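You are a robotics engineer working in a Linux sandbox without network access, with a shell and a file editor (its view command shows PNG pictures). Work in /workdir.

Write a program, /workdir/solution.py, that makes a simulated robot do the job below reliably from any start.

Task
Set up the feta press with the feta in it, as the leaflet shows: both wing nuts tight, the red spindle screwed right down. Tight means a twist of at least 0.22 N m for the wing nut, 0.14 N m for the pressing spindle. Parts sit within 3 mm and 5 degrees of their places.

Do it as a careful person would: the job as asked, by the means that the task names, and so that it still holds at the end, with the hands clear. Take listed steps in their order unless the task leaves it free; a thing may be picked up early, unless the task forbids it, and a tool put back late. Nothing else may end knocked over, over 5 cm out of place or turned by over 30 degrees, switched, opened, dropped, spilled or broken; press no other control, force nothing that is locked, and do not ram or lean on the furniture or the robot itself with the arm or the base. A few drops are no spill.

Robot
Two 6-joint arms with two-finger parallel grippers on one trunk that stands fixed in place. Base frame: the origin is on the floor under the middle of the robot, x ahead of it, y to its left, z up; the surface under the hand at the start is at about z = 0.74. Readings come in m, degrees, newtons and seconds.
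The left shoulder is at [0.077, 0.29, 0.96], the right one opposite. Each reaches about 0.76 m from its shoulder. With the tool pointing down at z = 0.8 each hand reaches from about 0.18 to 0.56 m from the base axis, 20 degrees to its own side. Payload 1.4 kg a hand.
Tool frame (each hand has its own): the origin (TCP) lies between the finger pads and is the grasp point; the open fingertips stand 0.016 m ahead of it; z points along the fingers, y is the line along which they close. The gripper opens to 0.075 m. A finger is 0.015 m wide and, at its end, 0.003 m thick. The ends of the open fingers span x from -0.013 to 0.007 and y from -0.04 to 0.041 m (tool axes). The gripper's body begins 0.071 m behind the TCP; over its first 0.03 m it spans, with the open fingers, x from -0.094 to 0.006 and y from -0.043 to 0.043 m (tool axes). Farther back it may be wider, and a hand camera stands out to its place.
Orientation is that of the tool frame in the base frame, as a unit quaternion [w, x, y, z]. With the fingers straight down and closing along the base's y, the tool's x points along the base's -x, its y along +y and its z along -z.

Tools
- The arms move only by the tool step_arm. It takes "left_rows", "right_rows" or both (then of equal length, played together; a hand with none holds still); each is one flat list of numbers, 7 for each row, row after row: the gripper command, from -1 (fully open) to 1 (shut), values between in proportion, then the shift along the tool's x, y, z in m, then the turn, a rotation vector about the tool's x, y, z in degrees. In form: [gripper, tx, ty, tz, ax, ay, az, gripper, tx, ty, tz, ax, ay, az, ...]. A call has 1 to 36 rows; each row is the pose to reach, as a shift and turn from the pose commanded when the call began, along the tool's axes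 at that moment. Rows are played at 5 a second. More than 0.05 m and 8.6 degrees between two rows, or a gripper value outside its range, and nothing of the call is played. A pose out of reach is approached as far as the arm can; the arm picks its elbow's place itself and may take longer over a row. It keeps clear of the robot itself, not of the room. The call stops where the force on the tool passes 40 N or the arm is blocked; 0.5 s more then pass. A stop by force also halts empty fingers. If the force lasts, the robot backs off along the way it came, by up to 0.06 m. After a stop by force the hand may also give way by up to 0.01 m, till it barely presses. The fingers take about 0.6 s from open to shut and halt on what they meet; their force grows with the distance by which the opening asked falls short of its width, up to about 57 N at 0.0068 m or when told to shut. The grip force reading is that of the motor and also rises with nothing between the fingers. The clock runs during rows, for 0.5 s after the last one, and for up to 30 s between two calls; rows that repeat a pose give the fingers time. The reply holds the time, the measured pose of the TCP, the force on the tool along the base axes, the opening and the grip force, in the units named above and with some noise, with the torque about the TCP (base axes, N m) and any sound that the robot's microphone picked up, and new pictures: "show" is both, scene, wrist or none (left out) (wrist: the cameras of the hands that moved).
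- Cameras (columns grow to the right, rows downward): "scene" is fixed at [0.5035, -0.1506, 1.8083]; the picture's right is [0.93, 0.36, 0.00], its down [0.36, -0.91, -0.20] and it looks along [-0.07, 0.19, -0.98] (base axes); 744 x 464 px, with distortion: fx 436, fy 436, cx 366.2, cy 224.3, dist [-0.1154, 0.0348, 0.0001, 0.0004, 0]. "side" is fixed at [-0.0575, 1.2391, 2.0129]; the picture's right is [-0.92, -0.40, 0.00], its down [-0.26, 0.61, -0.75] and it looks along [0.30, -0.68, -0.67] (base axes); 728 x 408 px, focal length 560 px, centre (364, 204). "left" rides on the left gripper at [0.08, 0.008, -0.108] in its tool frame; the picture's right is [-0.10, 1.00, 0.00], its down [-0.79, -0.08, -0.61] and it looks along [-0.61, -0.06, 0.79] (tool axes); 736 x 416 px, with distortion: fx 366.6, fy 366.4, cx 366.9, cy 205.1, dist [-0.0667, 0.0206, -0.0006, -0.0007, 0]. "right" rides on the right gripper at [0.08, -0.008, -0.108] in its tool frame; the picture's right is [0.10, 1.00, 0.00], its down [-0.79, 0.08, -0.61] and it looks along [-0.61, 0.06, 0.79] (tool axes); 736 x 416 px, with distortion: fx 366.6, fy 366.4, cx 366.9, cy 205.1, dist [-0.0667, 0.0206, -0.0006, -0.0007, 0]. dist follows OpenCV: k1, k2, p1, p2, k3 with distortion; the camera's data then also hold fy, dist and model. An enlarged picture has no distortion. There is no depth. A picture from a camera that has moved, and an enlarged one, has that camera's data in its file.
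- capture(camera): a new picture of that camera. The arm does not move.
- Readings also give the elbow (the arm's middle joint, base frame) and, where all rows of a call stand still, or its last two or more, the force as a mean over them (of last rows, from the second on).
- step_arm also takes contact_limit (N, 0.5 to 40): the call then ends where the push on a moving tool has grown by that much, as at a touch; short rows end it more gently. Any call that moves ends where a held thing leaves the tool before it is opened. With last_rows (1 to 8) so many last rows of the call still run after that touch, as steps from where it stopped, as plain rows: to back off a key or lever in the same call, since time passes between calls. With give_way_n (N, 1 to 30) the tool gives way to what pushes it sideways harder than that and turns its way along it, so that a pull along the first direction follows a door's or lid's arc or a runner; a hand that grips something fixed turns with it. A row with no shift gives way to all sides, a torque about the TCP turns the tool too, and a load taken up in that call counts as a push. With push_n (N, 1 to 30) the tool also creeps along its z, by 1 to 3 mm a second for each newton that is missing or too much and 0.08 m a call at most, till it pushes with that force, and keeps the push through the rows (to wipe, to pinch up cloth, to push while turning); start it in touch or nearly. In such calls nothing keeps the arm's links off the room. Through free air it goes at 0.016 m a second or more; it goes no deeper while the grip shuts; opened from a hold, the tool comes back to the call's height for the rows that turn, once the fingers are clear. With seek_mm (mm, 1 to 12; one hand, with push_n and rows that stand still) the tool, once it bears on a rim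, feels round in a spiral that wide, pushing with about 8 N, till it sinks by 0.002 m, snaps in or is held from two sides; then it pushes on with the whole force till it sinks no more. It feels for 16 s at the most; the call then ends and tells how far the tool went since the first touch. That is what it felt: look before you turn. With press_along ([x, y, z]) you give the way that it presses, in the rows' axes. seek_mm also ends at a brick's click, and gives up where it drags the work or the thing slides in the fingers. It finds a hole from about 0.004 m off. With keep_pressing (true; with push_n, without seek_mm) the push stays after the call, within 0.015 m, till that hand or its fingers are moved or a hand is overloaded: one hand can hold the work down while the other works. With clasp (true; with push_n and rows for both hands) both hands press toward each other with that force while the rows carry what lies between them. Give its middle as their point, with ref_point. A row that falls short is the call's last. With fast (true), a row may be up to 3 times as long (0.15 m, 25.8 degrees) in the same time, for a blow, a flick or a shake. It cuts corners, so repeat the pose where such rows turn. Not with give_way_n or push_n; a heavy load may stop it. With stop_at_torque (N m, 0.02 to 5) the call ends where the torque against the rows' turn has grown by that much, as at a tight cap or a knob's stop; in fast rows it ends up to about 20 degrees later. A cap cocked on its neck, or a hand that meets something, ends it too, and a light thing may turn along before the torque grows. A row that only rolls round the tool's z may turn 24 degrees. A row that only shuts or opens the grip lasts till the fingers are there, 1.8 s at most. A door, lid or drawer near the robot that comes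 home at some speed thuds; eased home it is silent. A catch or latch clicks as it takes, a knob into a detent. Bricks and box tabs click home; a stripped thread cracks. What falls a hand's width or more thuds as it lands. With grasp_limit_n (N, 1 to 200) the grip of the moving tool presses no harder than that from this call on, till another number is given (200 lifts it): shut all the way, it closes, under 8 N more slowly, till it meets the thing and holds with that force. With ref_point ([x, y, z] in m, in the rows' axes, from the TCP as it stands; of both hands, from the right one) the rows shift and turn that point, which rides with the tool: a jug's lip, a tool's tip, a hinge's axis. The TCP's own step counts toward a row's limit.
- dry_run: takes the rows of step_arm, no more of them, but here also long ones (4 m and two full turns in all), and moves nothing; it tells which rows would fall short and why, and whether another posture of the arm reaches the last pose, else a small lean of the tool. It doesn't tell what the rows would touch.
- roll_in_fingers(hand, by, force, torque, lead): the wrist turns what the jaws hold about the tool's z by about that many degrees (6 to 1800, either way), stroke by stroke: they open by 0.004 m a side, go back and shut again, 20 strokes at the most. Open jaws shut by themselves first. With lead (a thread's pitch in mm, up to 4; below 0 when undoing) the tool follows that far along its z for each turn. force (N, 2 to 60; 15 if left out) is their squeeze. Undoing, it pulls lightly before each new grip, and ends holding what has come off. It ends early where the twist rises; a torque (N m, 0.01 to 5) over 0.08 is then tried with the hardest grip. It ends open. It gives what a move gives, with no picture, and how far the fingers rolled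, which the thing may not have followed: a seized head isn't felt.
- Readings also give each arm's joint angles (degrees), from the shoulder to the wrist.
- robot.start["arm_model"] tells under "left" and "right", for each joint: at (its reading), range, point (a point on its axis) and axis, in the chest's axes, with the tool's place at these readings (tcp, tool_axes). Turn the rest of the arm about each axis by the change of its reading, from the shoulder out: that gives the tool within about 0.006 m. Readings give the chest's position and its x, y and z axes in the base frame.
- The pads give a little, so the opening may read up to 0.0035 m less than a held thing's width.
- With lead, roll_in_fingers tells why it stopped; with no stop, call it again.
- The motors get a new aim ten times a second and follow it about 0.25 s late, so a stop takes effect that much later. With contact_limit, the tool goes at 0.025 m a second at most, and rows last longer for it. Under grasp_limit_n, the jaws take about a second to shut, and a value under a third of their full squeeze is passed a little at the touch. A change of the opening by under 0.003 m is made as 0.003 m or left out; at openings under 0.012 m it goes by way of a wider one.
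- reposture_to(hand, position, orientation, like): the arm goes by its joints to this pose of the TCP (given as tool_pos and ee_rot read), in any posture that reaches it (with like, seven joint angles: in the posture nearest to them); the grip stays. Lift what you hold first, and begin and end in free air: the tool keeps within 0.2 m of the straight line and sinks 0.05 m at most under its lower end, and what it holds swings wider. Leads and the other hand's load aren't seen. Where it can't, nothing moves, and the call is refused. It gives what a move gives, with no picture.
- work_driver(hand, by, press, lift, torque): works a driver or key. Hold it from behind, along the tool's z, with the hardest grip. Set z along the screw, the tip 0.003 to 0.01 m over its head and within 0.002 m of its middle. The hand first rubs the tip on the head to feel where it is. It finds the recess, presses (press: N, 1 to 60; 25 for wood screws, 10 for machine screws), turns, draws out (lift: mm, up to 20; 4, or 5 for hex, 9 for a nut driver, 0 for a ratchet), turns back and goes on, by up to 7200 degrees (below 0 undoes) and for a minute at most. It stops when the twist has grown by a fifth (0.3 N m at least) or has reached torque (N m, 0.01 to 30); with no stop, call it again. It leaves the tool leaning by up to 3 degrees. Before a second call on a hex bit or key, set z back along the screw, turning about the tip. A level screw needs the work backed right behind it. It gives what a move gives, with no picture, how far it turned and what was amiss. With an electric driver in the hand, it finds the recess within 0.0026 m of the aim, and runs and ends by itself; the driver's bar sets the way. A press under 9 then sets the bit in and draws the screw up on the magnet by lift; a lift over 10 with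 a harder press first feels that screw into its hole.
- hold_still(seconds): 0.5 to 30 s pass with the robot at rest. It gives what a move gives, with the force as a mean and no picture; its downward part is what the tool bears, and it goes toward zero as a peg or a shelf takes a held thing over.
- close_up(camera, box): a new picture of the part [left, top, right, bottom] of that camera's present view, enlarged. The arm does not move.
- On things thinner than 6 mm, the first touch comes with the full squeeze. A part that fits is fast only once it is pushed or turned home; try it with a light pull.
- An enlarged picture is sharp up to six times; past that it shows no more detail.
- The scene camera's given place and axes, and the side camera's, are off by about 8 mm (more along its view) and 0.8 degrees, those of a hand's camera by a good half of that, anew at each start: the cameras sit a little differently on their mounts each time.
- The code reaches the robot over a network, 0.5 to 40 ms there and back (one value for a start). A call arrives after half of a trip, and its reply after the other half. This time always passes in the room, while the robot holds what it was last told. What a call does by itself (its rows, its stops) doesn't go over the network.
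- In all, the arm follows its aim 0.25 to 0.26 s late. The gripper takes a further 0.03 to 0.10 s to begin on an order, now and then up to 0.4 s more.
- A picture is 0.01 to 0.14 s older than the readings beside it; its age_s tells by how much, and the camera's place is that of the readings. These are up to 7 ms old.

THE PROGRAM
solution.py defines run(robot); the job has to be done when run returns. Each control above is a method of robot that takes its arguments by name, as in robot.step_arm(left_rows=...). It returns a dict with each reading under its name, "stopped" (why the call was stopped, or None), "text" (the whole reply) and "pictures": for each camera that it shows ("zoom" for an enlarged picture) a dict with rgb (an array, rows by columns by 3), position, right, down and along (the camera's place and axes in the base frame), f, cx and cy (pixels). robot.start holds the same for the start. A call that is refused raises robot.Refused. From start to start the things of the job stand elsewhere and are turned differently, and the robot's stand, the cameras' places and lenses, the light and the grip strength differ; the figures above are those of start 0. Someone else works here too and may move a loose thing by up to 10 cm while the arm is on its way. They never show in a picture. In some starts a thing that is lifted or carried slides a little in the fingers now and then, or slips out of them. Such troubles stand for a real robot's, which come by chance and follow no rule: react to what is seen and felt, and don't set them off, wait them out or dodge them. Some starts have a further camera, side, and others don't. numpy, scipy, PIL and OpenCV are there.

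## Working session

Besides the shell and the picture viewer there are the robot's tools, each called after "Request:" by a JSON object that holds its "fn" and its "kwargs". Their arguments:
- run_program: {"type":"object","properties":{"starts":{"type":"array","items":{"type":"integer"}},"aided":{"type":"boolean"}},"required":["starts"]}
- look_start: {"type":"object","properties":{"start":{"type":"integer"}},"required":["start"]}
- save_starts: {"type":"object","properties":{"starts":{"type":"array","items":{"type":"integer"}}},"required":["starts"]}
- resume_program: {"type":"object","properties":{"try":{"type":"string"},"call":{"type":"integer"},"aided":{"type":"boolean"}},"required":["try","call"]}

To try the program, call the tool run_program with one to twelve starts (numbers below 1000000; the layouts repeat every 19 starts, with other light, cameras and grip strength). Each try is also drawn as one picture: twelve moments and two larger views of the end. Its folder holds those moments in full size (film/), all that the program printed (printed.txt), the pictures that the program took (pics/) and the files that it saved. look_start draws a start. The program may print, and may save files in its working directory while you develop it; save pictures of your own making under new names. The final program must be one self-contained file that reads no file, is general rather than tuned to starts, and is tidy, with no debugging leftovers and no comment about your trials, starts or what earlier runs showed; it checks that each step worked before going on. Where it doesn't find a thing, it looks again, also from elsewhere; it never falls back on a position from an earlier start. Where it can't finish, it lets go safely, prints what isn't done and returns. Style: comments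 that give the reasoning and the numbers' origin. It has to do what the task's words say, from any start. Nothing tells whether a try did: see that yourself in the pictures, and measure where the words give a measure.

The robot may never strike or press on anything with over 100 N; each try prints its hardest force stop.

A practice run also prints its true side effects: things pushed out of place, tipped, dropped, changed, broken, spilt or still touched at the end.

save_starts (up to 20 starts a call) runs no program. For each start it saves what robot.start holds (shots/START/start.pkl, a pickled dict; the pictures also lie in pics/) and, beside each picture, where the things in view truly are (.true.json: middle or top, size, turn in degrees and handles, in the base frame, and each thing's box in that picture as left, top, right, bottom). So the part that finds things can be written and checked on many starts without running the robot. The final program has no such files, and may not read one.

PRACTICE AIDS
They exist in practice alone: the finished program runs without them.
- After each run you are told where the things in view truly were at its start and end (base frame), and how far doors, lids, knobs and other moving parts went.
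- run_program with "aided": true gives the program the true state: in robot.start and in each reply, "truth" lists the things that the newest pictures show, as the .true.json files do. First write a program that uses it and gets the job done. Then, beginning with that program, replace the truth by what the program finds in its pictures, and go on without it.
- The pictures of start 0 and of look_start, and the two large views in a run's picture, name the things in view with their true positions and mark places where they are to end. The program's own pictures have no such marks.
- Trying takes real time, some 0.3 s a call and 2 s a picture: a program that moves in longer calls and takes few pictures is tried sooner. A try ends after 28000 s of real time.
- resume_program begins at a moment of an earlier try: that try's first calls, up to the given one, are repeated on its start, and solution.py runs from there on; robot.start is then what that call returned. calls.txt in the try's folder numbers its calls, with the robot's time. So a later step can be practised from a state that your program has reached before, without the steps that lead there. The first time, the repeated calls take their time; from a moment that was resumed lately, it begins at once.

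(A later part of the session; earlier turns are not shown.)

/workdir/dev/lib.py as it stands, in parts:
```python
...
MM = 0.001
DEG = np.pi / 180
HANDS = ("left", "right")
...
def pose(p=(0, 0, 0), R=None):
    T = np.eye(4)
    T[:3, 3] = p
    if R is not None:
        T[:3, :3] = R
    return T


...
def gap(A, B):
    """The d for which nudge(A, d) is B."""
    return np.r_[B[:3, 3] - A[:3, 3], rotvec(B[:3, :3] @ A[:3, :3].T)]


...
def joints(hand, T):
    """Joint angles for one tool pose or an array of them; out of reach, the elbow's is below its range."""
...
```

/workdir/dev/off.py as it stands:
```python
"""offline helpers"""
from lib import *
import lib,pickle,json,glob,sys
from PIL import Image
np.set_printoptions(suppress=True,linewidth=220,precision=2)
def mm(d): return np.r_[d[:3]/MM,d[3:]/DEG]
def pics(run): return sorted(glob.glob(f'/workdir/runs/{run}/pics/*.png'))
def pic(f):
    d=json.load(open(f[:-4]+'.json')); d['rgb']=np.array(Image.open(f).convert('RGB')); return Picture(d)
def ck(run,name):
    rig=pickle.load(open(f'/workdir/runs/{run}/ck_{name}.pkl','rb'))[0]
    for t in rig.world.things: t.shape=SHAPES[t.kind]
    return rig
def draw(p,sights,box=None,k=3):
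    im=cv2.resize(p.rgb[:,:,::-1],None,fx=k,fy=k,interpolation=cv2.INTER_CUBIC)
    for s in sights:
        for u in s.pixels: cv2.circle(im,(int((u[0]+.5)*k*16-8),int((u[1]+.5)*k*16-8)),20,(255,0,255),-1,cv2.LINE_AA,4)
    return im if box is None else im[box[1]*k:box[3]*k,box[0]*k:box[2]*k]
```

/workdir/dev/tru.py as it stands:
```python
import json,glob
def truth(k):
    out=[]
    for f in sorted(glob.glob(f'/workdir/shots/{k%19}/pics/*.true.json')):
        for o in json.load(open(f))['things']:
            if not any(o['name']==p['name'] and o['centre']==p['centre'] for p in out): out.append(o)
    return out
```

```bash
cd /workdir/dev; cat > /tmp/a.py <<'E'
from tru import truth
print(truth(0)[3])
for k in range(19):
    ts=truth(k)
    print(k,[ (o['name'][:7],o['centre'],o['size'],o['yaw'],{a:b for a,b in o.items() if a not in('name','centre','size','yaw','box','top')}) for o in ts if o['name'] in('wing nut','pressing spindle')][:3], len(ts))
E
PYTHONPATH=.:$PYTHONPATH python3 /tmp/a.py | cut -c1-420; cd ..; dev/lg 031_start25 48 60 | cut -c1-200; dev/lg 031_start33 124 171 | cut -c1-200
```

```text
{'name': 'cheese mould', 'centre': [0.36, 0.324, 0.779], 'size': [0.111, 0.066, 0.055], 'yaw': 87.0, 'tilt': 0, 'foot_top_z': [0.752, 0.807], 'box': [501, 55, 680, 158]}
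0 [('wing nu', [0.472, -0.279, 0.76], [0.042, 0.017, 0.023], 38.0, {'tilt': 90, 'foot_top_z': [0.752, 0.769]}), ('wing nu', [0.408, -0.292, 0.76], [0.042, 0.017, 0.023], 7.0, {'tilt': 90, 'foot_top_z': [0.752, 0.769]}), ('pressin', [0.571, -0.251, 0.783], [0.048, 0.043, 0.063], -123.0, {'tilt': 0, 'foot_top_z': [0.752, 0.815]})] 14
1 [('wing nu', [0.487, -0.293, 0.76], [0.042, 0.017, 0.023], 158.0, {'tilt': 90, 'foot_top_z': [0.752, 0.769]}), ('wing nu', [0.393, -0.272, 0.76], [0.042, 0.017, 0.023], -96.0, {'tilt': 90, 'foot_top_z': [0.752, 0.769]}), ('pressin', [0.572, -0.267, 0.783], [0.048, 0.043, 0.063], -92.0, {'tilt': 0, 'foot_top_z': [0.752, 0.815]})] 14
2 [('wing nu', [0.352, -0.219, 0.763], [0.042, 0.017, 0.023], -89.0, {'tilt': 0, 'foot_top_z': [0.752, 0.775]}), ('wing nu', [0.296, -0.24, 0.76], [0.042, 0.017, 0.023], 168.0, {'tilt': 90, 'foot_top_z': [0.752, 0.769]}), ('pressin', [0.407, -0.258, 0.773], [0.048, 0.043, 0.063], 141.0, {'tilt': 90, 'foot_top_z': [0.752, 0.795]})] 16
3 [('wing nu', [0.42, -0.195, 0.76], [0.042, 0.017, 0.023], -154.0, {'tilt': 90, 'foot_top_z': [0.752, 0.769]}), ('wing nu', [0.328, -0.179, 0.76], [0.042, 0.017, 0.023], 18.0, {'tilt': 90, 'foot_top_z': [0.752, 0.769]}), ('pressin', [0.492, -0.204, 0.783], [0.048, 0.043, 0.063], -84.0, {'tilt': 0, 'foot_top_z': [0.752, 0.815]})] 16
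4 [('wing nu', [0.422, -0.244, 0.76], [0.042, 0.017, 0.023], -158.0, {'tilt': 90, 'foot_top_z': [0.752, 0.769]}), ('wing nu', [0.356, -0.208, 0.763], [0.042, 0.017, 0.023], -94.0, {'tilt': 0, 'foot_top_z': [0.752, 0.775]}), ('pressin', [0.461, -0.184, 0.773], [0.048, 0.043, 0.063], 166.0, {'tilt': 90, 'foot_top_z': [0.752, 0.795]})] 16
5 [('wing nu', [0.38, -0.244, 0.763], [0.042, 0.017, 0.023], -94.0, {'tilt': 0, 'foot_top_z': [0.752, 0.775]}), ('wing nu', [0.29, -0.236, 0.76], [0.042, 0.017, 0.023], 161.0, {'tilt': 90, 'foot_top_z': [0.752, 0.769]}), ('pressin', [0.46, -0.249, 0.783], [0.048, 0.043, 0.063], -94.0, {'tilt': 0, 'foot_top_z': [0.752, 0.815]})] 14
6 [('wing nu', [0.452, -0.169, 0.76], [0.042, 0.017, 0.023], 138.0, {'tilt': 90, 'foot_top_z': [0.752, 0.769]}), ('wing nu', [0.435, -0.249, 0.76], [0.042, 0.017, 0.023], -88.0, {'tilt': 90, 'foot_top_z': [0.752, 0.769]}), ('pressin', [0.545, -0.224, 0.783], [0.048, 0.043, 0.063], -89.0, {'tilt': 0, 'foot_top_z': [0.752, 0.815]})] 15
7 [('wing nu', [0.459, -0.072, 0.76], [0.042, 0.017, 0.023], -70.0, {'tilt': 90, 'foot_top_z': [0.752, 0.769]}), ('wing nu', [0.391, -0.148, 0.763], [0.042, 0.017, 0.023], -86.0, {'tilt': 0, 'foot_top_z': [0.752, 0.775]}), ('pressin', [0.553, -0.111, 0.773], [0.048, 0.043, 0.063], 94.0, {'tilt': 90, 'foot_top_z': [0.752, 0.795]})] 15
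8 [('wing nu', [0.371, -0.045, 0.76], [0.042, 0.017, 0.023], 23.0, {'tilt': 90, 'foot_top_z': [0.752, 0.769]}), ('wing nu', [0.334, -0.145, 0.76], [0.042, 0.017, 0.023], -159.0, {'tilt': 90, 'foot_top_z': [0.752, 0.769]}), ('pressin', [0.482, -0.148, 0.773], [0.048, 0.043, 0.063], 96.0, {'tilt': 90, 'foot_top_z': [0.752, 0.795]})] 16
9 [('wing nu', [0.459, -0.173, 0.763], [0.042, 0.017, 0.023], -90.0, {'tilt': 0, 'foot_top_z': [0.752, 0.775]}), ('wing nu', [0.36, -0.108, 0.76], [0.042, 0.017, 0.023], 148.0, {'tilt': 90, 'foot_top_z': [0.752, 0.769]}), ('pressin', [0.533, -0.207, 0.773], [0.048, 0.043, 0.063], -113.0, {'tilt': 90, 'foot_top_z': [0.752, 0.795]})] 14
10 [('wing nu', [0.422, -0.353, 0.76], [0.042, 0.017, 0.023], 121.0, {'tilt': 90, 'foot_top_z': [0.752, 0.769]}), ('wing nu', [0.397, -0.305, 0.76], [0.042, 0.017, 0.023], 14.0, {'tilt': 90, 'foot_top_z': [0.752, 0.769]}), ('pressin', [0.49, -0.314, 0.773], [0.048, 0.043, 0.063], 7.0, {'tilt': 90, 'foot_top_z': [0.752, 0.795]})] 15
11 [('wing nu', [0.373, -0.313, 0.76], [0.042, 0.017, 0.023], 52.0, {'tilt': 90, 'foot_top_z': [0.752, 0.769]}), ('wing nu', [0.332, -0.3, 0.763], [0.042, 0.017, 0.023], -102.0, {'tilt': 0, 'foot_top_z': [0.752, 0.775]}), ('pressin', [0.429, -0.328, 0.773], [0.048, 0.043, 0.063], 144.0, {'tilt': 90, 'foot_top_z': [0.752, 0.795]})] 14
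12 [('wing nu', [0.417, -0.196, 0.76], [0.042, 0.017, 0.023], 175.0, {'tilt': 90, 'foot_top_z': [0.752, 0.769]}), ('wing nu', [0.396, -0.237, 0.76], [0.042, 0.017, 0.023], 11.0, {'tilt': 90, 'foot_top_z': [0.752, 0.769]}), ('pressin', [0.507, -0.248, 0.773], [0.048, 0.043, 0.063], -72.0, {'tilt': 90, 'foot_top_z': [0.752, 0.795]})] 14
13 [('wing nu', [0.425, -0.052, 0.76], [0.042, 0.017, 0.023], -115.0, {'tilt': 90, 'foot_top_z': [0.752, 0.769]}), ('wing nu', [0.325, -0.046, 0.76], [0.042, 0.017, 0.023], -43.0, {'tilt': 90, 'foot_top_z': [0.752, 0.769]}), ('pressin', [0.446, -0.154, 0.773], [0.048, 0.043, 0.063], -93.0, {'tilt': 90, 'foot_top_z': [0.752, 0.795]})] 16
14 [('wing nu', [0.506, -0.196, 0.76], [0.042, 0.017, 0.023], 83.0, {'tilt': 90, 'foot_top_z': [0.746, 0.774]}), ('wing nu', [0.399, -0.255, 0.76], [0.042, 0.017, 0.023], 170.0, {'tilt': 90, 'foot_top_z': [0.746, 0.774]}), ('pressin', [0.562, -0.304, 0.773], [0.048, 0.043, 0.063], 108.0, {'tilt': 90, 'foot_top_z': [0.752, 0.795]})] 14
15 [('wing nu', [0.368, -0.179, 0.763], [0.042, 0.017, 0.023], -90.0, {'tilt': 0, 'foot_top_z': [0.752, 0.775]}), ('wing nu', [0.277, -0.147, 0.76], [0.042, 0.017, 0.023], -134.0, {'tilt': 90, 'foot_top_z': [0.752, 0.769]}), ('pressin', [0.448, -0.18, 0.783], [0.048, 0.043, 0.063], -90.0, {'tilt': 0, 'foot_top_z': [0.752, 0.815]})] 15
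16 [('wing nu', [0.448, -0.2, 0.76], [0.042, 0.017, 0.023], 35.0, {'tilt': 90, 'foot_top_z': [0.752, 0.769]}), ('wing nu', [0.394, -0.18, 0.763], [0.042, 0.017, 0.023], -101.0, {'tilt': 0, 'foot_top_z': [0.752, 0.775]}), ('pressin', [0.511, -0.232, 0.773], [0.048, 0.043, 0.063], -110.0, {'tilt': 90, 'foot_top_z': [0.752, 0.795]})] 15
17 [('wing nu', [0.385, -0.346, 0.76], [0.042, 0.017, 0.023], 51.0, {'tilt': 90, 'foot_top_z': [0.752, 0.769]}), ('wing nu', [0.354, -0.293, 0.76], [0.042, 0.017, 0.023], 31.0, {'tilt': 90, 'foot_top_z': [0.752, 0.769]}), ('pressin', [0.471, -0.317, 0.783], [0.048, 0.043, 0.063], -87.0, {'tilt': 0, 'foot_top_z': [0.752, 0.815]})] 14
18 [('wing nu', [0.304, -0.301, 0.76], [0.042, 0.017, 0.023], 9.0, {'tilt': 90, 'foot_top_z': [0.752, 0.769]}), ('wing nu', [0.241, -0.311, 0.76], [0.042, 0.017, 0.023], 42.0, {'tilt': 90, 'foot_top_z': [0.752, 0.769]}), ('pressin', [0.411, -0.396, 0.773], [0.048, 0.043, 0.063], 133.0, {'tilt': 90, 'foot_top_z': [0.752, 0.795]})] 15
 48 105.1 see base left f366 True [0.81 1.00 n609] [0.81 1.00 n609] d [0.1 0. 0.9 -0.1 -0.3 0.9]
 48 105.1 >> stack tray 
 48 105.1 leg tray left grasp [-68.6 5. 20.7] z [0.0, -0.5, -0.87] y [1.0, 0.0, 0.0] via [557. 48.6 740.] cpu 5.3
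 48 105.1 >> take left tray 
 48 105.1 route rows 15 cpu 0.0
 49 114.4 step l 15 p [622.5 290. 843.2] q [-1 58 53 43 1 -1] w22.3 g0 F [-2.8, 0.4, 0.1] M [0.03, 0.0, 0.02] 
 50 114.4 see tray left f366 True [0.78 0.98 n303] [0.77 0.98 n300] d [-0.4 -0.9 0.6 -0. -0. 0.1]
 51 115.4 step l 1 {'grasp_limit_n': 200} p [623.4 291. 842.7] q [-1 57 54 42 1 -1] w16.3 g0 F [-0.44, -0.12, -0.17] M [-0.03, -0.03, -0.03] 
 52 116.5 step l 3 p [629.5 289.9 795.6] q [-1 62 55 36 1 -1] w16.3 g0 F [1.4, -0.3, 0.1] M [0.0, 0.02, -0.01] 
 52 116.5 steer miss [0.5 -0.1 1.2 0.1 0.1 -0.4]
 53 116.5 see tray left f366 True [0.49 0.99 n464] [0.63 1.00 n434] d [1. 39.7 -1.1 2.4 -0.1 3.2]
 54 117.7 step l 2 p [635.5 325.7 786.6] q [2 65 52 36 3 -1] w16.3 g0 F [-2.6, 0.4, -0.2] M [-0.02, -0.03, -0.03] 
 55 118.7 step l 2 p [635.8 326.5 785.3] q [2 65 52 35 3 -1] w16.3 g0 F [2.2, -0.4, -1.3] M [-0.06, -0.01, -0.03] 
 56 119.7 step l 2 p [637.4 328. 787.2] q [2 65 52 36 3 -1] w16.3 g0 F [-2.4, -0.2, -0.2] M [-0.01, 0.01, 0.04] 
 57 120.6 step l 2 p [636.1 328.7 787.] q [2 66 51 37 3 0] w16.3 g0 F [-2.8, -0.1, 0.0] M [0.0, -0.02, 0.0] 
 57 120.6 steer miss [-0.1 1.4 0.4 0.4 0.2 -0.1]
 58 121.6 step l 2 {'contact_limit': 5} p [639. 328.7 787.1] q [2 66 49 37 3 0] w16.3 g0 F [-0.7, 0.9, 0.1] M [0.01, 0.03, 0.0] STOP stopped in row 1 (left hand): touch; the commanded pose now lies on
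 59 122.5 step l 2 p [623.8 326.4 800.5] q [2 60 58 35 3 -1] w16.3 g0 F [3.9, 0.4, -0.7] M [-0.03, 0.0, -0.02] 
 59 122.5 !! take the fingers met something on their way to the tray
 59 122.5 !! stack the fingers met something on their way to the tray
 59 122.5 TROUBLE the fingers met something on their way to the tray
 59 122.5 >> recover 
 59 122.5 >> stack tray 
 59 122.5 leg tray left grasp [-68.6 29. 20.7] z [0.0, -0.5, -0.87] y [1.0, 0.0, 0.0] via [552.6 44.8 740.] cpu 4.1
 59 122.5 >> take left tray 
 59 122.5 route rows 5 cpu 0.0
 60 128.1 step l 5 p [602.6 324.4 840.4] q [2 51 66 36 3 -1] w16.3 g0 F [0.52, 0.25, -0.14] M [0.02, -0.02, 0.01] 
 124 204.4 see drain left f366 True [0.85 0.99 n591] [0.85 0.99 n591] d [-0.3 0. -0.3 0.1 0.6 0.4]
 124 204.4 leg drain left grasp [-60.6 -5.5 30.8] z [0.01, 0.49, -0.87] y [1.0, -0.01, 0.01] direct cpu 0.1
 124 204.4 >> hover left 
 124 204.4 route rows 15 cpu 0.2
 125 208.7 step l 15 p [363. 179.2 918.4] q [-37 34 85 79 25 49] w7.3 g42 F [-0.1, -0.9, -0.1] M [-0.01, 0.01, -0.01] 
 126 208.7 see base left f366 True [0.76 0.82 n265] [0.76 0.82 n264] d [-0.3 -0.2 -0. -0.3 0.1 -0.3]
 126 208.7 see tray left f366 True [0.76 0.92 n138] d [0.4 0. -0.6 -0. -0. 0.]
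 126 208.7 see drain left f366 True [0.81 0.96 n598] [0.81 0.96 n598] d [-0.1 0. -0.1 0.1 0.3 0.1]
 126 208.7 route rows 8 cpu 0.0
 127 211.4 step l 8 p [317. 136.8 914.1] q [-46 33 88 80 22 40] w7.3 g42 F [-0.91, 1.23, -0.89] M [-0.04, 0.03, 0.0] 
 128 212.8 step l 4 p [315.9 137.7 825.3] q [-46 42 95 64 22 40] w7.3 g42 F [-1.1, 0.6, -0.2] M [0.0, 0.05, -0.06] 
 129 213.7 step l 2 p [316.7 137. 824.7] q [-46 42 95 64 22 40] w7.3 g42 F [-0.5, 0.9, 0.0] M [-0.03, 0.03, 0.03] 
 129 213.7 steer miss [-0.8 -0.5 -0.4 0. 0.1 0.1]
 130 213.7 see base left f366 True [0.81 1.00 n383] [0.81 1.00 n381] d [-0.9 -2.5 0.5 -0.3 0.1 -0.2]
 130 213.7 see drain left f366 True [0.83 0.98 n593] [0.83 0.98 n593] d [-0.3 -0.1 -0.8 -0.1 0.8 -0.]
 130 213.7 >> insert left 
 131 215.4 step l 2 p [316.4 136.7 816.8] q [-46 43 96 62 22 40] w7.3 g42 F [-1.0, 0.5, 0.3] M [-0.04, 0.07, 0.04] 
 132 216.3 step l 2 p [316.2 136.6 816.2] q [-46 43 96 62 22 40] w7.3 g42 F [-0.6, 2.0, -1.0] M [0.02, 0.07, -0.01] 
 133 217.3 step l 2 p [317.2 136.5 815.1] q [-46 43 96 61 22 40] w7.3 g42 F [0.0, 0.6, -0.6] M [-0.01, 0.06, 0.01] 
 134 218.2 step l 2 p [317.2 136.5 815.7] q [-46 43 96 61 22 40] w7.3 g42 F [0.1, -0.5, -0.3] M [0.0, 0.05, 0.01] 
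 134 218.2 steer miss [0.4 -0.1 -0.5 -0.1 -0.2 -0.1]
 135 219.3 step l 2 {'contact_limit': 4} p [317.8 138.7 813.3] q [-46 43 96 61 23 40] w7.3 g42 F [-0.8, -0.2, -1.3] M [0.04, 0.04, 0.03] STOP stopped in row 1 (left hand): touch; the commanded pose no
 136 236.7 step l 2 {'push_n': 4, 'seek_mm': 4, 'press_along': [-0.5085922124859694, -0.04969720109665274, 0.8595720735353058]} p [319.5 135.9 806.5] q [-46 50 89 68 23 37] w7.3 g42 F [-1.4, -0.14, 4.
 136 236.7 text: the left tool went since the first touch: [0.0005, -0.0018, -0.0046]
 137 237.6 step l 2 {'contact_limit': 8} p [320. 137.5 805.1] q [-46 50 89 68 24 37] w7.3 g42 F [-4.2, 0.3, 6.9] M [0.25, -0.12, 0.02] 
 138 238.6 step l 2 p [320.4 131.2 813.4] q [-46 48 89 68 22 38] w7.3 g41 F [-2.8, 0.4, -0.2] M [0.04, 0.0, 0.0] 
 139 238.6 see base left f366 True [0.77 0.89 n367] [0.77 0.89 n368] d [-0.2 -5.8 0.7 -0.2 -0.1 -0.]
 139 238.6 see tray left f366 True [0.80 1.00 n188] d [0.2 -0.5 -0.3 -0.1 0.1 -0.4]
 139 238.6 see drain left f366 True [0.85 1.00 n592] [0.85 1.00 n592] d [0.3 0.7 0.7 0.8 -0.5 0.1]
 140 240.2 step l 2 p [324.2 131. 813.1] q [-46 42 96 59 22 41] w7.3 g42 F [0.5, -0.5, -0.5] M [-0.04, 0.06, 0.01] 
 141 241.2 step l 2 p [321.6 135.1 815.] q [-45 42 96 60 22 41] w7.3 g41 F [-0.7, 0.0, -1.0] M [-0.04, 0.04, -0.03] 
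 142 242.1 step l 2 p [320. 136.2 817.5] q [-46 42 96 61 22 41] w7.3 g41 F [-0.8, 1.2, -1.1] M [-0.02, 0.04, -0.03] 
 143 243.1 step l 2 p [318.5 137.1 816.3] q [-46 43 96 62 22 40] w7.3 g41 F [-1.5, 1.6, -0.4] M [0.0, 0.07, -0.04] 
 143 243.1 steer miss [0.1 0.8 0.3 0.4 0. 0.1]
 144 244.3 step l 2 {'contact_limit': 4} p [317.6 139.7 811.4] q [-46 44 96 62 22 40] w7.3 g42 F [-1.0, -0.4, 0.1] M [0.03, -0.04, 0.02] STOP stopped in row 1 (left hand): touch; the commanded pose no
 145 261.7 step l 2 {'push_n': 4, 'seek_mm': 4, 'press_along': [-0.5088492345594579, -0.03185744438545293, 0.860265981964579]} p [319.6 141.6 805.5] q [-46 47 93 64 24 39] w7.3 g42 F [-0.68, -0.46, 4.
 145 261.7 text: the left tool went since the first touch: [0.0017, 0.0018, -0.0046]
 146 262.6 step l 2 {'contact_limit': 8} p [319.7 141.7 803.] q [-46 48 93 64 24 40] w7.3 g42 F [-2.9, -4.4, 8.3] M [0.28, -0.16, -0.07] 
 147 262.6 see base left f366 True [0.79 0.96 n313] [0.79 0.96 n313] d [-1. 0.2 -1.7 -0.3 0.3 0.2]
 147 262.6 see tray left f366 True [0.53 0.67 n209] d [0.1 0. -0.1 -0. -0. -0.5]
 147 262.6 see drain left f366 True [0.85 1.00 n605] [0.85 1.00 n605] d [0.4 0.9 1.2 2.6 -0.6 -0.3]
 148 264.4 step l 2 p [319.9 141.7 805.1] q [-46 47 93 64 24 40] w7.3 g42 F [-1.2, -4.2, 6.6] M [0.21, -0.15, -0.06] 
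 149 265.3 step l 2 p [319.1 141.8 805.1] q [-45 42 99 58 21 42] w7.3 g41 F [-1.2, -2.7, 7.1] M [0.31, -0.05, -0.06] 
 150 266.3 step l 2 p [319. 140.4 804.5] q [-44 42 98 58 20 42] w7.3 g42 F [-1.6, 0.4, 6.8] M [0.36, -0.19, -0.02] 
 151 267.2 step l 2 p [318.6 139.6 803.3] q [-45 42 99 57 20 42] w7.3 g42 F [1.1, 1.0, 10.5] M [0.11, -0.04, 0.05] 
 152 268.2 step l 2 p [318.4 138.4 803.] q [-45 43 98 58 20 42] w7.3 g41 F [-1.1, 1.6, 9.5] M [0.19, -0.2, 0.03] 
 152 268.2 steer miss [0.4 1.4 1.3 0.6 -0.2 -0.]
 153 269.2 step l 2 {'contact_limit': 4} p [318.7 140.9 805.9] q [-45 43 98 59 21 42] w7.3 g42 F [0.4, -0.5, 0.5] M [-0.01, 0.06, -0.01] STOP stopped in row 2 (left hand): touch; the commanded pose no
 154 269.2 see base left f366 True [0.76 0.95 n405] [0.75 0.95 n404] d [-1.5 -1. 0.9 0. -0.1 -0.1]
 154 269.2 see tray left f366 True [0.62 0.46 n243] d [0.3 0.9 -0.3 0.3 -0.2 0.1]
 154 269.2 see drain left f366 True [0.85 1.00 n597] [0.85 1.00 n597] d [-0.1 2. 0.8 4.6 0.1 -0.]
 155 270.8 step l 2 p [319. 140. 805.9] q [-45 43 98 59 20 42] w7.3 g42 F [0.5, 0.7, -1.4] M [0.01, -0.08, 0.02] 
 156 271.8 step l 2 p [317.7 140.7 807.3] q [-44 39 102 54 18 44] w7.3 g42 F [1.5, -1.6, 4.6] M [0.18, 0.04, -0.06] 
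 157 272.7 step l 2 p [317.9 140.4 805.1] q [-44 39 103 54 18 44] w7.3 g42 F [-0.7, -1.5, 6.9] M [0.3, 0.01, -0.03] 
 158 273.7 step l 2 p [317.7 139.5 803.] q [-44 39 102 53 17 44] w7.3 g41 F [-0.6, 0.4, 7.9] M [0.26, -0.15, -0.05] 
 159 274.6 step l 2 p [317.5 138.7 802.8] q [-44 39 102 53 17 44] w7.3 g42 F [0.7, 0.6, 8.5] M [0.18, -0.18, -0.02] 
 159 274.6 steer miss [0.7 1.8 1.3 0.6 -0.2 -0.1]
 160 275.7 step l 2 {'contact_limit': 4} p [317.8 140.9 804.7] q [-44 39 102 54 18 44] w7.3 g42 F [0.9, 0.0, 1.4] M [-0.04, 0.02, 0.0] STOP stopped in row 2 (left hand): touch; the commanded pose now 
 161 275.7 see base left f366 True [0.78 0.95 n397] [0.78 0.95 n396] d [-0.3 -0.1 0.2 -0.1 0. 0.1]
 161 275.7 see tray left f366 True [0.60 0.11 n221] d [0.2 0.3 -0.5 0.2 -0.2 0.1]
 161 275.7 see drain left f366 True [0.82 1.00 n672] [0.81 1.00 n673] d [-0.1 1.2 0.4 4.3 0.2 -0.2]
 162 277.3 step l 2 p [317.8 139.9 805.6] q [-44 39 102 54 18 44] w7.3 g42 F [0.6, -1.4, -0.8] M [0.02, 0.02, -0.03] 
 163 278.3 step l 2 p [317.2 141. 806.8] q [-43 35 106 50 16 45] w7.3 g42 F [0.8, -3.2, 6.1] M [0.25, 0.06, 0.01] 
 164 279.2 step l 2 p [317.4 140.7 804.2] q [-42 35 106 49 15 46] w7.3 g42 F [1.0, -4.0, 6.8] M [0.33, 0.0, -0.01] 
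 165 280.1 step l 2 p [317.3 140.5 803.] q [-42 36 106 49 15 46] w7.3 g41 F [-1.1, 0.8, 8.0] M [0.15, -0.05, -0.06] 
 166 281.1 step l 2 p [317.3 139.7 802.8] q [-42 36 105 50 14 46] w7.3 g42 F [-0.6, 0.5, 8.5] M [0.16, -0.19, -0.09] 
 166 281.1 steer miss [0.7 2.1 1.4 0.6 0.3 0.]
 167 282.1 step l 2 {'contact_limit': 4} p [317.7 141.6 804.6] q [-42 36 105 51 15 46] w7.3 g42 F [0.4, -0.7, 0.7] M [-0.03, 0.05, -0.01] STOP stopped in row 2 (left hand): touch; the commanded pose n
 167 282.1 >> release left 
 168 282.8 step l 1 p [317.8 141.5 804.] q [-42 36 105 51 15 46] w14.3 g0 F [-0.41, 0.53, 0.44] M [0.07, 0.0, -0.01] 
 169 283.8 step l 2 p [317.8 129.2 841.1] q [-44 33 100 59 14 45] w14.3 g0 F [0.5, 0.5, -0.8] M [0.0, -0.01, -0.05] 
 170 283.8 see base left f366 True [0.76 0.94 n450] [0.76 0.94 n450] d [-0.2 -0.2 0.9 -0.1 0. -0.]
 170 283.8 see tray left f366 True [0.61 0.25 n340] d [0.1 0.4 -0.2 0.1 -0.1 0.]
 170 283.8 see drain left f366 True [0.74 0.98 n651] [0.83 1.00 n710] d [0.8 6.5 8.8 9.8 0.7 0.1]
 170 283.8 !! stack the drain sits 6.6 mm aside, 8.8 mm high and 9.9 degrees askew
 170 283.8 TROUBLE the drain sits 6.6 mm aside, 8.8 mm high and 9.9 degrees askew
 170 283.8 >> recover 
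 170 283.8 >> stack drain 
 170 283.8 leg drain left grasp [60.5 10. 29.7] z [0.0, -0.5, -0.87] y [-1.0, -0.0, -0.0] direct cpu 0.1
 170 283.8 >> take left drain 
 170 283.8 route rows 34 cpu 0.0
 171 292.0 step l 34 p [436.1 170.1 878.2] q [-3 30 96 52 -20 -94] w14.3 g0 F [-1.4, -1.1, 0.8] M [-0.03, 0.02, -0.01] 
```

```bash
cd /workdir/dev; cat > mv5.py <<'E'
from off import *
def load(run):
    out=[]
    with open(f'/workdir/runs/{run}/moves.pkl','rb') as f:
        while True:
            try: out.append(pickle.load(f))
            except EOFError: break
    return out
def rd(r,h):
    w,x,y,z=r[h+'_ee_rot']; return pose(r[h+'_tool_pos'],Rotation.from_quat([x,y,z,w]).as_matrix())
def moves(runs):
    M=[]
    for run in runs:
        prev={}
        for n,control,a,before,r in load(run):
            hs=[h for h in HANDS if h+'_rows' in a]
            if not hs: continue
            h=hs[0]; rows=np.reshape(a[h+'_rows'],(-1,7)); A=before[h]; B=rd(r,h)
            ask=A@pose(rows[-1,1:4],Rotation.from_rotvec(rows[-1,4:]*DEG).as_matrix())
            m=dict(run=run,n=n,h=h,rows=len(rows),opt={k:v for k,v in a.items() if not k.endswith('rows')},A=A,B=B,ask=ask,stop=r['stopped'],prev=prev.get(h),r=r,
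                   step=gap(A,ask),miss=gap(ask,B),dq=joints(h,ask)-joints(h,A),mq=joints(h,B)-joints(h,ask),q=joints(h,A),grip=rows[-1,0])
            prev[h]=m; M.append(m)
    return M
if __name__=='__main__':
    M=moves([os.path.basename(d) for d in sorted(glob.glob('/workdir/runs/03[01]_*'))] if (os:=__import__('os')) else 0)
    print(len(M))
    for m in M:
        s=m['step']
        if 'contact_limit' in m['opt'] and np.linalg.norm(s[:2])<1.5*MM and s[2]<-5*MM:
            print(m['run'][4:],m['n'],'dz %.0f'%(s[2]/MM),'got',gap(m['A'],m['B'])[:3]/MM,'stop' if m['stop'] else '    ','mq',m['mq'] if not m['stop'] else '','dq',m['dq'],'prev dq',m['prev']['dq'],'prev mq',m['prev']['mq'])
E
PYTHONPATH=.:$PYTHONPATH python3 mv5.py | sed -e 's/  */ /g' | cut -c1-230 | head -90
```

```text
1865
start19 81 dz -11 got [-0.8 -0.6 -6.8] stop mq dq [-0. 1.47 0.7 -2.18 0. 0. ] prev dq [ 0.45 0. -0.46 0.46 -0.4 0.16] prev mq [ 0.17 -0.13 0.14 -0.36 0.09 -0.13]
start20 74 dz -10 got [ 0.1 -0.4 -8. ] mq [-0.02 -0.29 -0.13 0.33 -0.07 -0.03] dq [-0. 1.24 0.69 -1.94 -0. 0. ] prev dq [-0. 0.03 -0.32 0.28 0.12 0.13] prev mq [ 0.08 0.03 -0.06 -0.03 -0.18 -0.05]
start25 106 dz -5 got [ 0.4 -0.9 -2.7] stop mq dq [ 0. 0.58 0.16 -0.74 -0. 0. ] prev dq [ 0.31 0.86 0.55 -1.44 -0.11 0.44] prev mq [-0.08 -0.09 0.07 0.09 0.19 -0.08]
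start29 61 dz -86 got [ 2.9 -0.4 -63.4] stop mq dq [ 0. 6.23 7.76 -13.97 -0. 0. ] prev dq [ -27.69 11.69 -27.48 -0.14 19.43 -117.25] prev mq [ 0.09 -0.18 -0.49 0.46 -0.51 0.17]
start29 95 dz -10 got [ 0.3 -0.8 -8.9] mq [-0.08 -0.11 -0.28 0.38 0.01 0.03] dq [-0. 1.72 0.75 -2.45 -0. 0. ] prev dq [-0.47 -0.05 -0. -0.05 0.09 -0.05] prev mq [ 0.04 0.01 0.01 -0.05 0.14 0.02]
start30 77 dz -7 got [ 0.8 -1.1 -3.8] mq [-0.02 -0.35 -0.3 0.39 -0.02 0.12] dq [ 0. 0.82 0.46 -1.29 -0. 0. ] prev dq [-0.32 -0.32 0.3 -0.03 0.26 -0.01] prev mq [ 0.23 0.06 0.59 -0.59 -0.27 0.06]
start33 101 dz -10 got [-0.2 -0.1 -7.1] mq [-0.02 -0.4 0.05 0.25 -0.03 0.13] dq [ 0. 1.05 0.65 -1.71 -0. 0. ] prev dq [ 0.34 -0.06 0.1 0.18 -0.16 0.14] prev mq [-0.07 0.03 0.05 -0.16 0.16 -0.18]
start19 78 dz -10 got [ 0.6 -0.8 -7.4] stop mq dq [ 0. 1.4 0.62 -2.03 0. 0. ] prev dq [-0.14 -0.35 0.1 -0.16 0.33 -0.4 ] prev mq [-0.21 0.21 -0.18 0.18 0.42 -0.05]
start19 92 dz -19 got [ -0.7 -0.9 -18.1] mq [-0.07 -0.2 0.23 -0.05 -0.06 0.13] dq [-0.05 1.49 1.57 -3.04 0.06 -0.14] prev dq [-0.41 -0.18 0.53 -0.31 0.18 0.08] prev mq [ 0.05 0.14 0.02 -0.18 -0.06 0.14]
start19 105 dz -7 got [-1. 0.6 -5.5] stop mq dq [ 0. 0.8 0.38 -1.18 -0. -0. ] prev dq [ 0.07 0.62 1.17 -2.09 0.12 0.15] prev mq [-0.23 -0.12 -0.38 0.32 0.22 -0.13]
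start19 135 dz -14 got [-3.4 -1.2 -6. ] stop mq dq [ 0. 1.92 0.55 -2.46 -0. 0. ] prev dq [ 0.11 -0.15 0.19 0.17 -0.06 0.02] prev mq [ 0.04 0.3 -0.16 0.04 0.02 0.06]
start19 144 dz -16 got [ 0. -0.2 -13.8] mq [-0.04 -0.33 0.1 0.04 0.04 -0.01] dq [-0. 2.07 0.6 -2.65 -0. 0. ] prev dq [-0.11 0.04 -0.17 0.22 -0.1 -0.03] prev mq [-0.06 -0.08 0.1 -0.07 0.15 -0.03]
start19 157 dz -21 got [ -0.5 -0.9 -21.7] mq [-0.29 -0.03 0.24 -0.24 0.04 -0.24] dq [-0. 2.99 2.1 -5.38 0.15 -0.29] prev dq [-0.35 0.24 0.94 -1.49 0.16 -0.44] prev mq [ 0.04 -0.02 -0.31 0.63 -0.15 0.29]
start19 173 dz -23 got [ -1. 0.6 -23.5] mq [ 0. -0.29 0.59 -0.42 0.05 -0.11] dq [ 0. 1.98 2.43 -4.39 -0. 0. ] prev dq [ 0.32 -0.05 0.13 0.02 -0.23 -0.23] prev mq [-0.07 -0.12 0.21 -0.24 0.13 0.13]
start19 207 dz -99 got [ -0.8 1.6 -81.8] stop mq dq [ 0. 11.56 5.55 -17.16 -0. -0. ] prev dq [ -21.99 -22.67 48.2 -23.52 48.64 -113.74] prev mq [ 0.4 0.35 0.36 -1.42 0.78 1.08]
start25 78 dz -5 got [ 0.7 -0.2 -2.5] stop mq dq [ 0. 0.62 0.15 -0.77 0. -0. ] prev dq [ 0.33 1.17 0.24 -1.2 -0.05 0.07] prev mq [-0.17 0.02 -0.13 0.03 0.04 -0.15]
start25 105 dz -10 got [-0.5 -0.1 -7.9] mq [-0.04 -0.37 0.01 0.36 0.01 -0.04] dq [ 0. 1.54 0.63 -2.16 -0. 0. ] prev dq [-0. -0.23 0.14 -0.01 0.07 0.24] prev mq [-0.08 0.17 -0.13 -0.01 0.07 -0.08]
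start25 158 dz -14 got [ 0.4 -0.3 -12.7] mq [-0.09 0.07 -0.54 0.76 0.16 -0.1 ] dq [ 0. 1.83 0.47 -2.3 -0. -0. ] prev dq [ 0.24 1.24 0.13 -1.22 0.21 0.05] prev mq [-0.02 0.14 -0.09 -0.07 -0.05 0.2 ]
start25 183 dz -20 got [ 0.5 -0.3 -20.5] mq [-0.08 -0.08 0.29 -0.34 0.12 0.03] dq [-0.1 2.43 1.38 -3.84 0.07 -0.12] prev dq [-0.35 0.05 0.34 -0.42 0.07 -0.05] prev mq [ 0.1 -0.06 0.19 -0.1 -0.07 0.12]
start25 195 dz -23 got [ 0.2 -0.7 -22.9] mq [-0.08 0.14 -0.31 0.29 -0.04 0.04] dq [ 0. 2.04 2.38 -4.42 -0. -0. ] prev dq [-0.05 0.36 -0.5 0.48 -0.09 -0.03] prev mq [-0. -0.18 0.37 -0.43 0.05 -0.02]
start25 239 dz -20 got [ 0.1 1. -16.5] mq [ 0.01 -0.2 -0.41 0.55 0.14 -0.27] dq [ 0.12 1.28 2.12 -3.28 -0.23 0.14] prev dq [ 0.36 -0.01 -0.28 0.31 0.11 -0.09] prev mq [-0.13 0.1 -0.16 -0.06 0.23 -0.16]
start25 254 dz -27 got [ -0.5 -0.3 -24.5] mq [-0.1 -0.47 0.19 0.07 0.08 -0.1 ] dq [ 0. 1.94 3.26 -5.2 -0. -0. ] prev dq [-0.32 -0.05 -0.2 0.21 0.02 -0.2 ] prev mq [ 0.13 -0.03 0.19 -0.22 0.02 0.24]
start25 266 dz -20 got [ -0.6 -0.4 -19.3] mq [-0.08 -0.19 0.26 -0.24 0.06 -0.05] dq [-0. 1.61 1.54 -2.99 -0.06 0.02] prev dq [ 0. -0.03 0.25 -0.44 -0.35 0.03] prev mq [ 0. -0.06 0.17 -0.28 0.07 -0.02]
start25 279 dz -19 got [ 0.4 -1. -16.5] mq [-0.1 -0.06 -0.53 0.6 -0. -0.1 ] dq [ 0. 1.5 2.22 -3.72 -0. 0. ] prev dq [-0.31 0.05 -0.5 0.22 0.1 0.08] prev mq [-0.04 0.02 -0.04 -0.22 -0.01 -0.02]
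start25 309 dz -113 got [ -0.3 -1.2 -111.7] mq [-0.03 -0.19 -0.12 0.4 -0.33 -0.06] dq [ 0. 5.45 18.04 -23.5 -0. -0. ] prev dq [-0. -0.05 0.41 -0.09 0.01 -0.08] prev mq [ 0.07 0.05 -0.03 0.05 -0.16 0.09]
start25 340 dz -113 got [ 0.1 -0.5 -3.2] stop mq dq [ 0. 10.8 17.25 -28.04 -0. 0. ] prev dq [-0. 0.18 0.27 -0.39 -0.04 -0.32] prev mq [-0.05 -0.27 0.37 -0.37 0.02 -0.04]
start25 342 dz -31 got [ -0.1 0. -29.5] stop mq dq [ 0. 4.32 3.76 -8.07 -0. 0. ] prev dq [0. 0. 0. 0. 0. 0.] prev mq [ 0.04 6.45 12.69 -18.95 -0.05 -0.35]
start25 374 dz -26 got [ 0.7 0.2 -21.6] mq [-0.11 -0.68 0.47 -0.4 0.28 -0.14] dq [ 0. 0.92 4.28 -5.19 -0. 0. ] prev dq [ 0. -0.29 0.54 -0.2 -0.09 0.1 ] prev mq [ 0.01 0.19 -0.07 0.09 -0. -0. ]
start31 79 dz -5 got [ 0.6 0.4 -1.9] stop mq dq [ 0. 0.66 0.18 -0.84 -0. -0. ] prev dq [-0.1 1.86 -1.19 -0.13 -0.36 -0.42] prev mq [-0.12 -0.26 0.26 -0.08 0.22 0.12]
start31 111 dz -10 got [ 0.4 0. -7.2] mq [-0.03 -0.33 0.01 0.16 -0.03 0.06] dq [-0. 0.82 0.8 -1.62 0. 0. ] prev dq [-0.09 0.05 0.04 0.15 -0.04 0.01] prev mq [-0.13 0.1 -0.09 -0.02 0.02 0.03]
start31 137 dz -20 got [ -0.2 0.6 -19.5] mq [-0.1 -0.27 0.28 -0.25 0.06 -0.03] dq [ 0.32 1.77 1.69 -3.62 -0.36 -0.08] prev dq [-0.46 0.32 0.48 -0.9 0.08 -0.06] prev mq [-0.07 0.21 -0.4 0.34 0.36 0.08]
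start31 181 dz -14 got [ 0.5 -0.7 -9.7] mq [-0.1 -0.66 0.02 0.28 0.02 -0.03] dq [ 0. 1.82 0.5 -2.32 -0. -0. ] prev dq [-0.09 -0.25 -0.03 -0.15 0.06 -0.52] prev mq [-0.07 0.06 -0.15 0.01 -0.07 0.04]
start31 201 dz -20 got [ -0.4 1.7 -20.1] mq [-0.02 0. 0.09 0.01 0.19 -0.06] dq [ 0.4 2.88 1.59 -4.46 -0.19 0.09] prev dq [-0.27 0.96 0.41 -1.19 0.23 -0.24] prev mq [-0.16 -0.02 0.09 -0.08 0.18 -0.09]
start31 214 dz -24 got [ -1.7 1.3 -21.3] mq [ 0.11 -0.71 0.54 0.12 -0.1 0.11] dq [-0. 2.05 2.46 -4.5 -0. -0. ] prev dq [ 0.17 -0.05 0.01 0.25 -0.13 0.02] prev mq [-0.05 -0.01 -0.03 -0.07 0.09 -0.01]
start31 243 dz -8 got [ 1.3 0.4 -6.7] mq [-0.06 0.08 -0.4 0.17 0. -0.06] dq [ 0. 0.64 0.59 -1.23 0. 0. ] prev dq [ 0. 0.59 0.73 -1.6 0.02 0.01] prev mq [-0.05 -0.03 -0.68 0.75 0.07 -0.06]
start31 259 dz -20 got [ -0.7 1.5 -20.1] mq [ 0.12 -0.27 0.64 -0.37 -0.11 -0.04] dq [ 0.05 1.35 1.98 -3.18 -0.1 -0.02] prev dq [ 0.39 0.2 0.11 -0.27 -0.04 -0.14] prev mq [-0.05 -0.02 0.09 -0.21 0.11 0.02]
start31 278 dz -29 got [ -0.4 -0.5 -27.5] mq [-0.12 -0.28 0. 0.17 0.04 -0.01] dq [ 0. 2.04 3.66 -5.69 -0. -0. ] prev dq [ 0. -0.27 0.27 -0.04 -0.05 0.13] prev mq [-0.03 0.2 0.03 0.08 0.07 -0.16]
start31 311 dz -20 got [ -0.8 0.1 -18.5] mq [-0.05 -0.24 0.13 0.1 -0. -0.05] dq [ 0. 1.61 2.24 -3.85 0. 0. ] prev dq [ 0.1 0.11 0.45 -0.53 -0.29 0.09] prev mq [-0.13 0.1 -0.15 0.13 0.32 -0.12]
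start31 347 dz -113 got [ 0.6 0.5 -3.3] stop mq dq [ 0. 2.77 21.35 -24.11 -0. -0. ] prev dq [ 0.13 -0.01 0.19 -0.11 0.01 -0.03] prev mq [-0.08 0. 0.14 -0.01 -0.16 -0.16]
start31 349 dz -31 got [ 0.2 -0.8 -30. ] mq [-0.07 0.22 -0.6 0.61 -0.05 0.03] dq [ 0. 1.86 4.14 -6. -0. -0. ] prev dq [0. 0. 0. 0. 0. 0.] prev mq [ 0. 0.66 16.9 -17.68 0.04 -0.11]
start31 383 dz -114 got [ 0.6 -0.2 -112.7] mq [-0.05 -0. -0.24 0.17 0.19 -0.5 ] dq [ 0. 10.92 17.14 -28.02 0. 0. ] prev dq [ 0.33 0.01 -0.02 0.23 -0.09 -0.14] prev mq [-0.23 -0.04 0.23 -0.25 0.16 -0.39]
start31 428 dz -20 got [ 0.6 -0.7 -19. ] mq [-0.05 0.26 -0.64 0.5 0.05 -0.11] dq [ 0. 1.78 1.07 -2.9 0.04 0.06] prev dq [ 0. 0.65 -0.7 0.24 -0.04 0.02] prev mq [-0.08 0.04 0.06 -0.04 -0.03 -0.1 ]
start31 442 dz -27 got [ 0.4 0.4 -17. ] stop mq dq [-0. 1.53 3.9 -5.43 -0. -0. ] prev dq [-0. -0.37 0.44 -0.16 0.07 -0.04] prev mq [ 0.03 0.37 -0.45 0.18 -0.06 0.07]
start31 443 dz -10 got [-0.4 0.2 -3.9] stop mq dq [ 0. 0.63 1.36 -2. -0. -0. ] prev dq [-0. 1.53 3.9 -5.43 -0. -0. ] prev mq [ 0.07 -0.61 -1.4 2.01 0. 0.07]
start31 450 dz -28 got [ 0.1 0.6 -25.1] mq [ 0.16 0.04 -0.69 0.97 -0.12 -0.06] dq [ 0. 1.55 4.07 -5.62 -0. -0. ] prev dq [-0.38 0.08 -0.4 0.35 0.2 -0.06] prev mq [-0.02 -0.01 -0.11 -0.02 -0.18 0. ]
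start31 482 dz -6 got [-0.7 -0.5 -5.3] stop mq dq [-0. 0.55 0.32 -0.88 0. 0. ] prev dq [ 1.87 11.03 -19.3 18.4 -4.75 -10.51] prev mq [ 0.05 -0.48 0.48 -0.64 0.06 0.45]
start31 521 dz -14 got [ 0.3 0.7 -4. ] stop mq dq [ 0. 0.54 2.33 -2.87 -0. -0. ] prev dq [-0.06 -0.09 -0.2 -0.02 0.07 0.08] prev mq [-0.19 0.08 0.08 -0.16 -0.13 0.06]
start31 683 dz -20 got [ -1.3 -1. -18. ] mq [-0.19 -0.52 0.5 -0.21 0.09 -0.24] dq [-0.04 2.22 0.82 -3.05 -0.04 0.01] prev dq [-0.06 0.8 0.09 -1.07 -0.06 -0.23] prev mq [ 0.04 0.01 0.06 -0.05 0.04 -0.01]
start31 699 dz -14 got [-0.2 -0.4 -6.2] stop mq dq [ 0. 1.22 2.09 -3.31 -0. -0. ] prev dq [ 0.11 0.1 0.15 -0.24 -0.02 -0.08] prev mq [ 0.08 -0.02 -0.03 0.09 -0.07 0.11]
start31 835 dz -8 got [-0.8 0.4 -5.1] stop mq dq [ 0. 0.83 0.41 -1.23 0. -0. ] prev dq [ 0.29 0.51 0.79 -1.44 -0.18 0.25] prev mq [-0.18 -0.44 -0.01 0.38 0.11 -0.13]
start31 863 dz -89 got [ -0.5 -1.3 -28.9] stop mq dq [ 0. 12.8 1.18 -14.02 0. -0. ] prev dq [ 3.81 3.64 8. -13.37 -6.63 -19.86] prev mq [-0.05 -0.38 0.42 -0.39 -0.06 -0.12]
start31 907 dz -14 got [-0.2 -0.8 -6.6] stop mq dq [-0. 1.13 1.87 -3.01 0. -0. ] prev dq [ 0.44 -0.8 1.09 -1.36 0.12 0.97] prev mq [-0. -0.19 0.37 0.01 -0.07 -0.16]
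start31 923 dz -19 got [ -0.9 -1.7 -16.8] mq [-0.29 -0.42 0.11 0.04 0.15 -0.11] dq [-0.15 0.31 3.77 -4.32 0.12 0.03] prev dq [-0.35 -0.31 0.68 -0.36 0.06 0.04] prev mq [ 0.12 0.12 0.16 -0.05 -0.13 -0.06]
start33 81 dz -10 got [-0.8 0.1 -9.5] stop mq dq [-0. 1.66 0.71 -2.38 -0. 0. ] prev dq [ 0.33 0.02 -0.41 0.36 -0.06 0.49] prev mq [-0.04 0.11 -0.15 -0.16 0.07 -0.31]
start33 93 dz -19 got [ 1.2 0.6 -18.2] mq [-0.03 -0.05 -0.19 0.11 0.08 0.09] dq [ 0.13 1.74 1.38 -3.22 -0.08 -0.1 ] prev dq [ 0.39 -0.01 1.07 -1.05 -0.08 0.14] prev mq [-0.14 0.08 0.03 -0.01 0.08 0.1 ]
start33 135 dz -16 got [ 0.5 1.9 -2.4] stop mq dq [ 0. 2.04 0.56 -2.6 -0. 0. ] prev dq [-0. -0.09 -0.11 0.37 -0.17 0.13] prev mq [ 0.2 -0.04 0.15 -0.33 0.13 -0. ]
start33 137 dz -5 got [ 0.1 0.9 -1.4] mq [-0.16 -0.38 0.08 0.62 0.59 0.13] dq [-0. 0.7 0.11 -0.81 -0. 0. ] prev dq [0. 0. 0. 0. 0. 0.] prev mq [ 0.07 6.6 -7.4 6.56 0.44 -3.21]
start33 144 dz -16 got [-1. 2.6 -4.9] stop mq dq [ 0. 2.09 0.6 -2.69 -0. 0. ] prev dq [-0.19 0.25 0.03 0.12 -0.29 0.09] prev mq [ 0.02 0.22 -0.2 0.34 0.24 -0.15]
start33 146 dz -5 got [ 0.2 0.4 -2.5] mq [ 0.06 -0.18 -0.24 0.64 0.03 0.09] dq [ 0. 0.68 0.12 -0.8 -0. 0. ] prev dq [0. 0. 0. 0. 0. 0.] prev mq [ 0.03 3.3 -2.58 2.08 1.34 -0.93]
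start33 196 dz -15 got [ 1.1 3.4 -7.8] stop mq dq [-0. 1.98 0.48 -2.46 -0. 0. ] prev dq [ 0.35 0.03 -0.12 0.28 -0.13 0.16] prev mq [-0.05 0.43 -0.77 0.17 0.13 0.06]
start33 198 dz -5 got [ 0.1 0.4 -1.3] mq [-0.03 -0.25 -0.37 1.01 0.28 -0.35] dq [ 0. 0.75 0.09 -0.84 -0. 0. ] prev dq [0. 0. 0. 0. 0. 0.] prev mq [-0.92 0.74 1.17 -2.25 2.28 -1.83]
start33 205 dz -16 got [ 0.1 0.3 -15. ] mq [ 0.01 -0.03 -0.1 0.26 0.1 -0.04] dq [ 0. 2.06 0.48 -2.54 -0. 0. ] prev dq [ 0. 0.21 -0.27 0.01 0.1 -0.28] prev mq [ 0.07 -0.17 -0.08 -0.07 -0.21 0.2 ]
start33 225 dz -20 got [ -0.5 -0.4 -20.3] mq [-0.1 0.12 -0.17 0.2 -0.01 0.02] dq [-0.06 2.57 1.99 -4.69 0.17 -0.09] prev dq [-0.38 -0.05 0.22 -0.02 0.38 -0.25] prev mq [ 0.07 0.13 -0.31 0.31 -0.17 0.09]
start33 238 dz -22 got [ -0.2 -0.9 -20.2] mq [-0.16 -0.22 -0.1 0.22 0.04 -0.04] dq [-0. 1.91 2.3 -4.21 -0. -0. ] prev dq [ 0.08 -0.33 0.3 0.01 -0.08 0.03] prev mq [-0.04 0.25 -0.12 0. 0.04 0.01]
start33 255 dz -20 got [ -0.9 -1.2 -20.3] mq [-0.23 -0.07 -0.03 0.25 0.29 -0.22] dq [-0.35 3.91 1.53 -5.32 0.2 -0.37] prev dq [ 0. 0.23 -0.28 0.05 0.11 -0.29] prev mq [ 0.07 -0.02 0. -0.05 -0.2 0.37]
start33 270 dz -8 got [-0.1 0.5 -6.7] mq [ 0.07 -0.18 0.07 -0.04 -0.05 0.07] dq [ 0. 0.79 0.52 -1.31 -0. 0. ] prev dq [ 0. 0.58 0.73 -1.86 0.17 0.36] prev mq [-0.01 -0.55 0.23 -0.1 -0.07 -0.03]
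start33 299 dz -27 got [ -0.6 0.1 -26.8] mq [-0.02 -0.15 0.15 -0. -0. -0.02] dq [ 0. 1.92 3.42 -5.34 -0. -0. ] prev dq [ 0. 0.4 -0.24 0.31 -0.17 0.2 ] prev mq [ 0.03 -0.18 0.29 -0.26 0.04 0.17]
start33 310 dz -19 got [ -0.4 1.5 -19.1] mq [ 0.17 -0.4 0.8 -0.37 -0.15 0.03] dq [ 0. 0.79 2.93 -4.02 -0.17 -0.01] prev dq [-0.5 0.63 -0.22 -0.15 -0.02 0.03] prev mq [ 0.04 0.54 -0.87 0.63 0.17 0.01]
start33 328 dz -19 got [ 0.4 -0.7 -15.5] mq [-0.14 -0.29 -0.31 0.42 0.18 -0.14] dq [-0. 1.41 2.21 -3.63 -0. 0. ] prev dq [ 0.19 -0.13 -0.21 0.08 -0.1 0.05] prev mq [ 0.29 0.14 -0.07 -0.05 -0.32 0.2 ]
start33 357 dz -113 got [ 0.2 -0.5 -110.9] stop mq dq [ 0. 9.87 17.05 -26.9 -0. 0. ] prev dq [ 0. 0.11 -0.2 0.1 -0.17 -0.03] prev mq [-0.08 0.12 -0.08 -0. 0.05 -0.01]
start33 388 dz -113 got [ 0.6 -0.6 -109.8] mq [-0.03 -0.14 -0.55 0.68 0. -0.03] dq [ 0. 5.75 17.24 -22.97 -0. 0. ] prev dq [ 0. -0.14 0.17 -0.32 -0.01 0.14] prev mq [ 0. 0.11 -0.05 0.07 0.03 -0.11]
```

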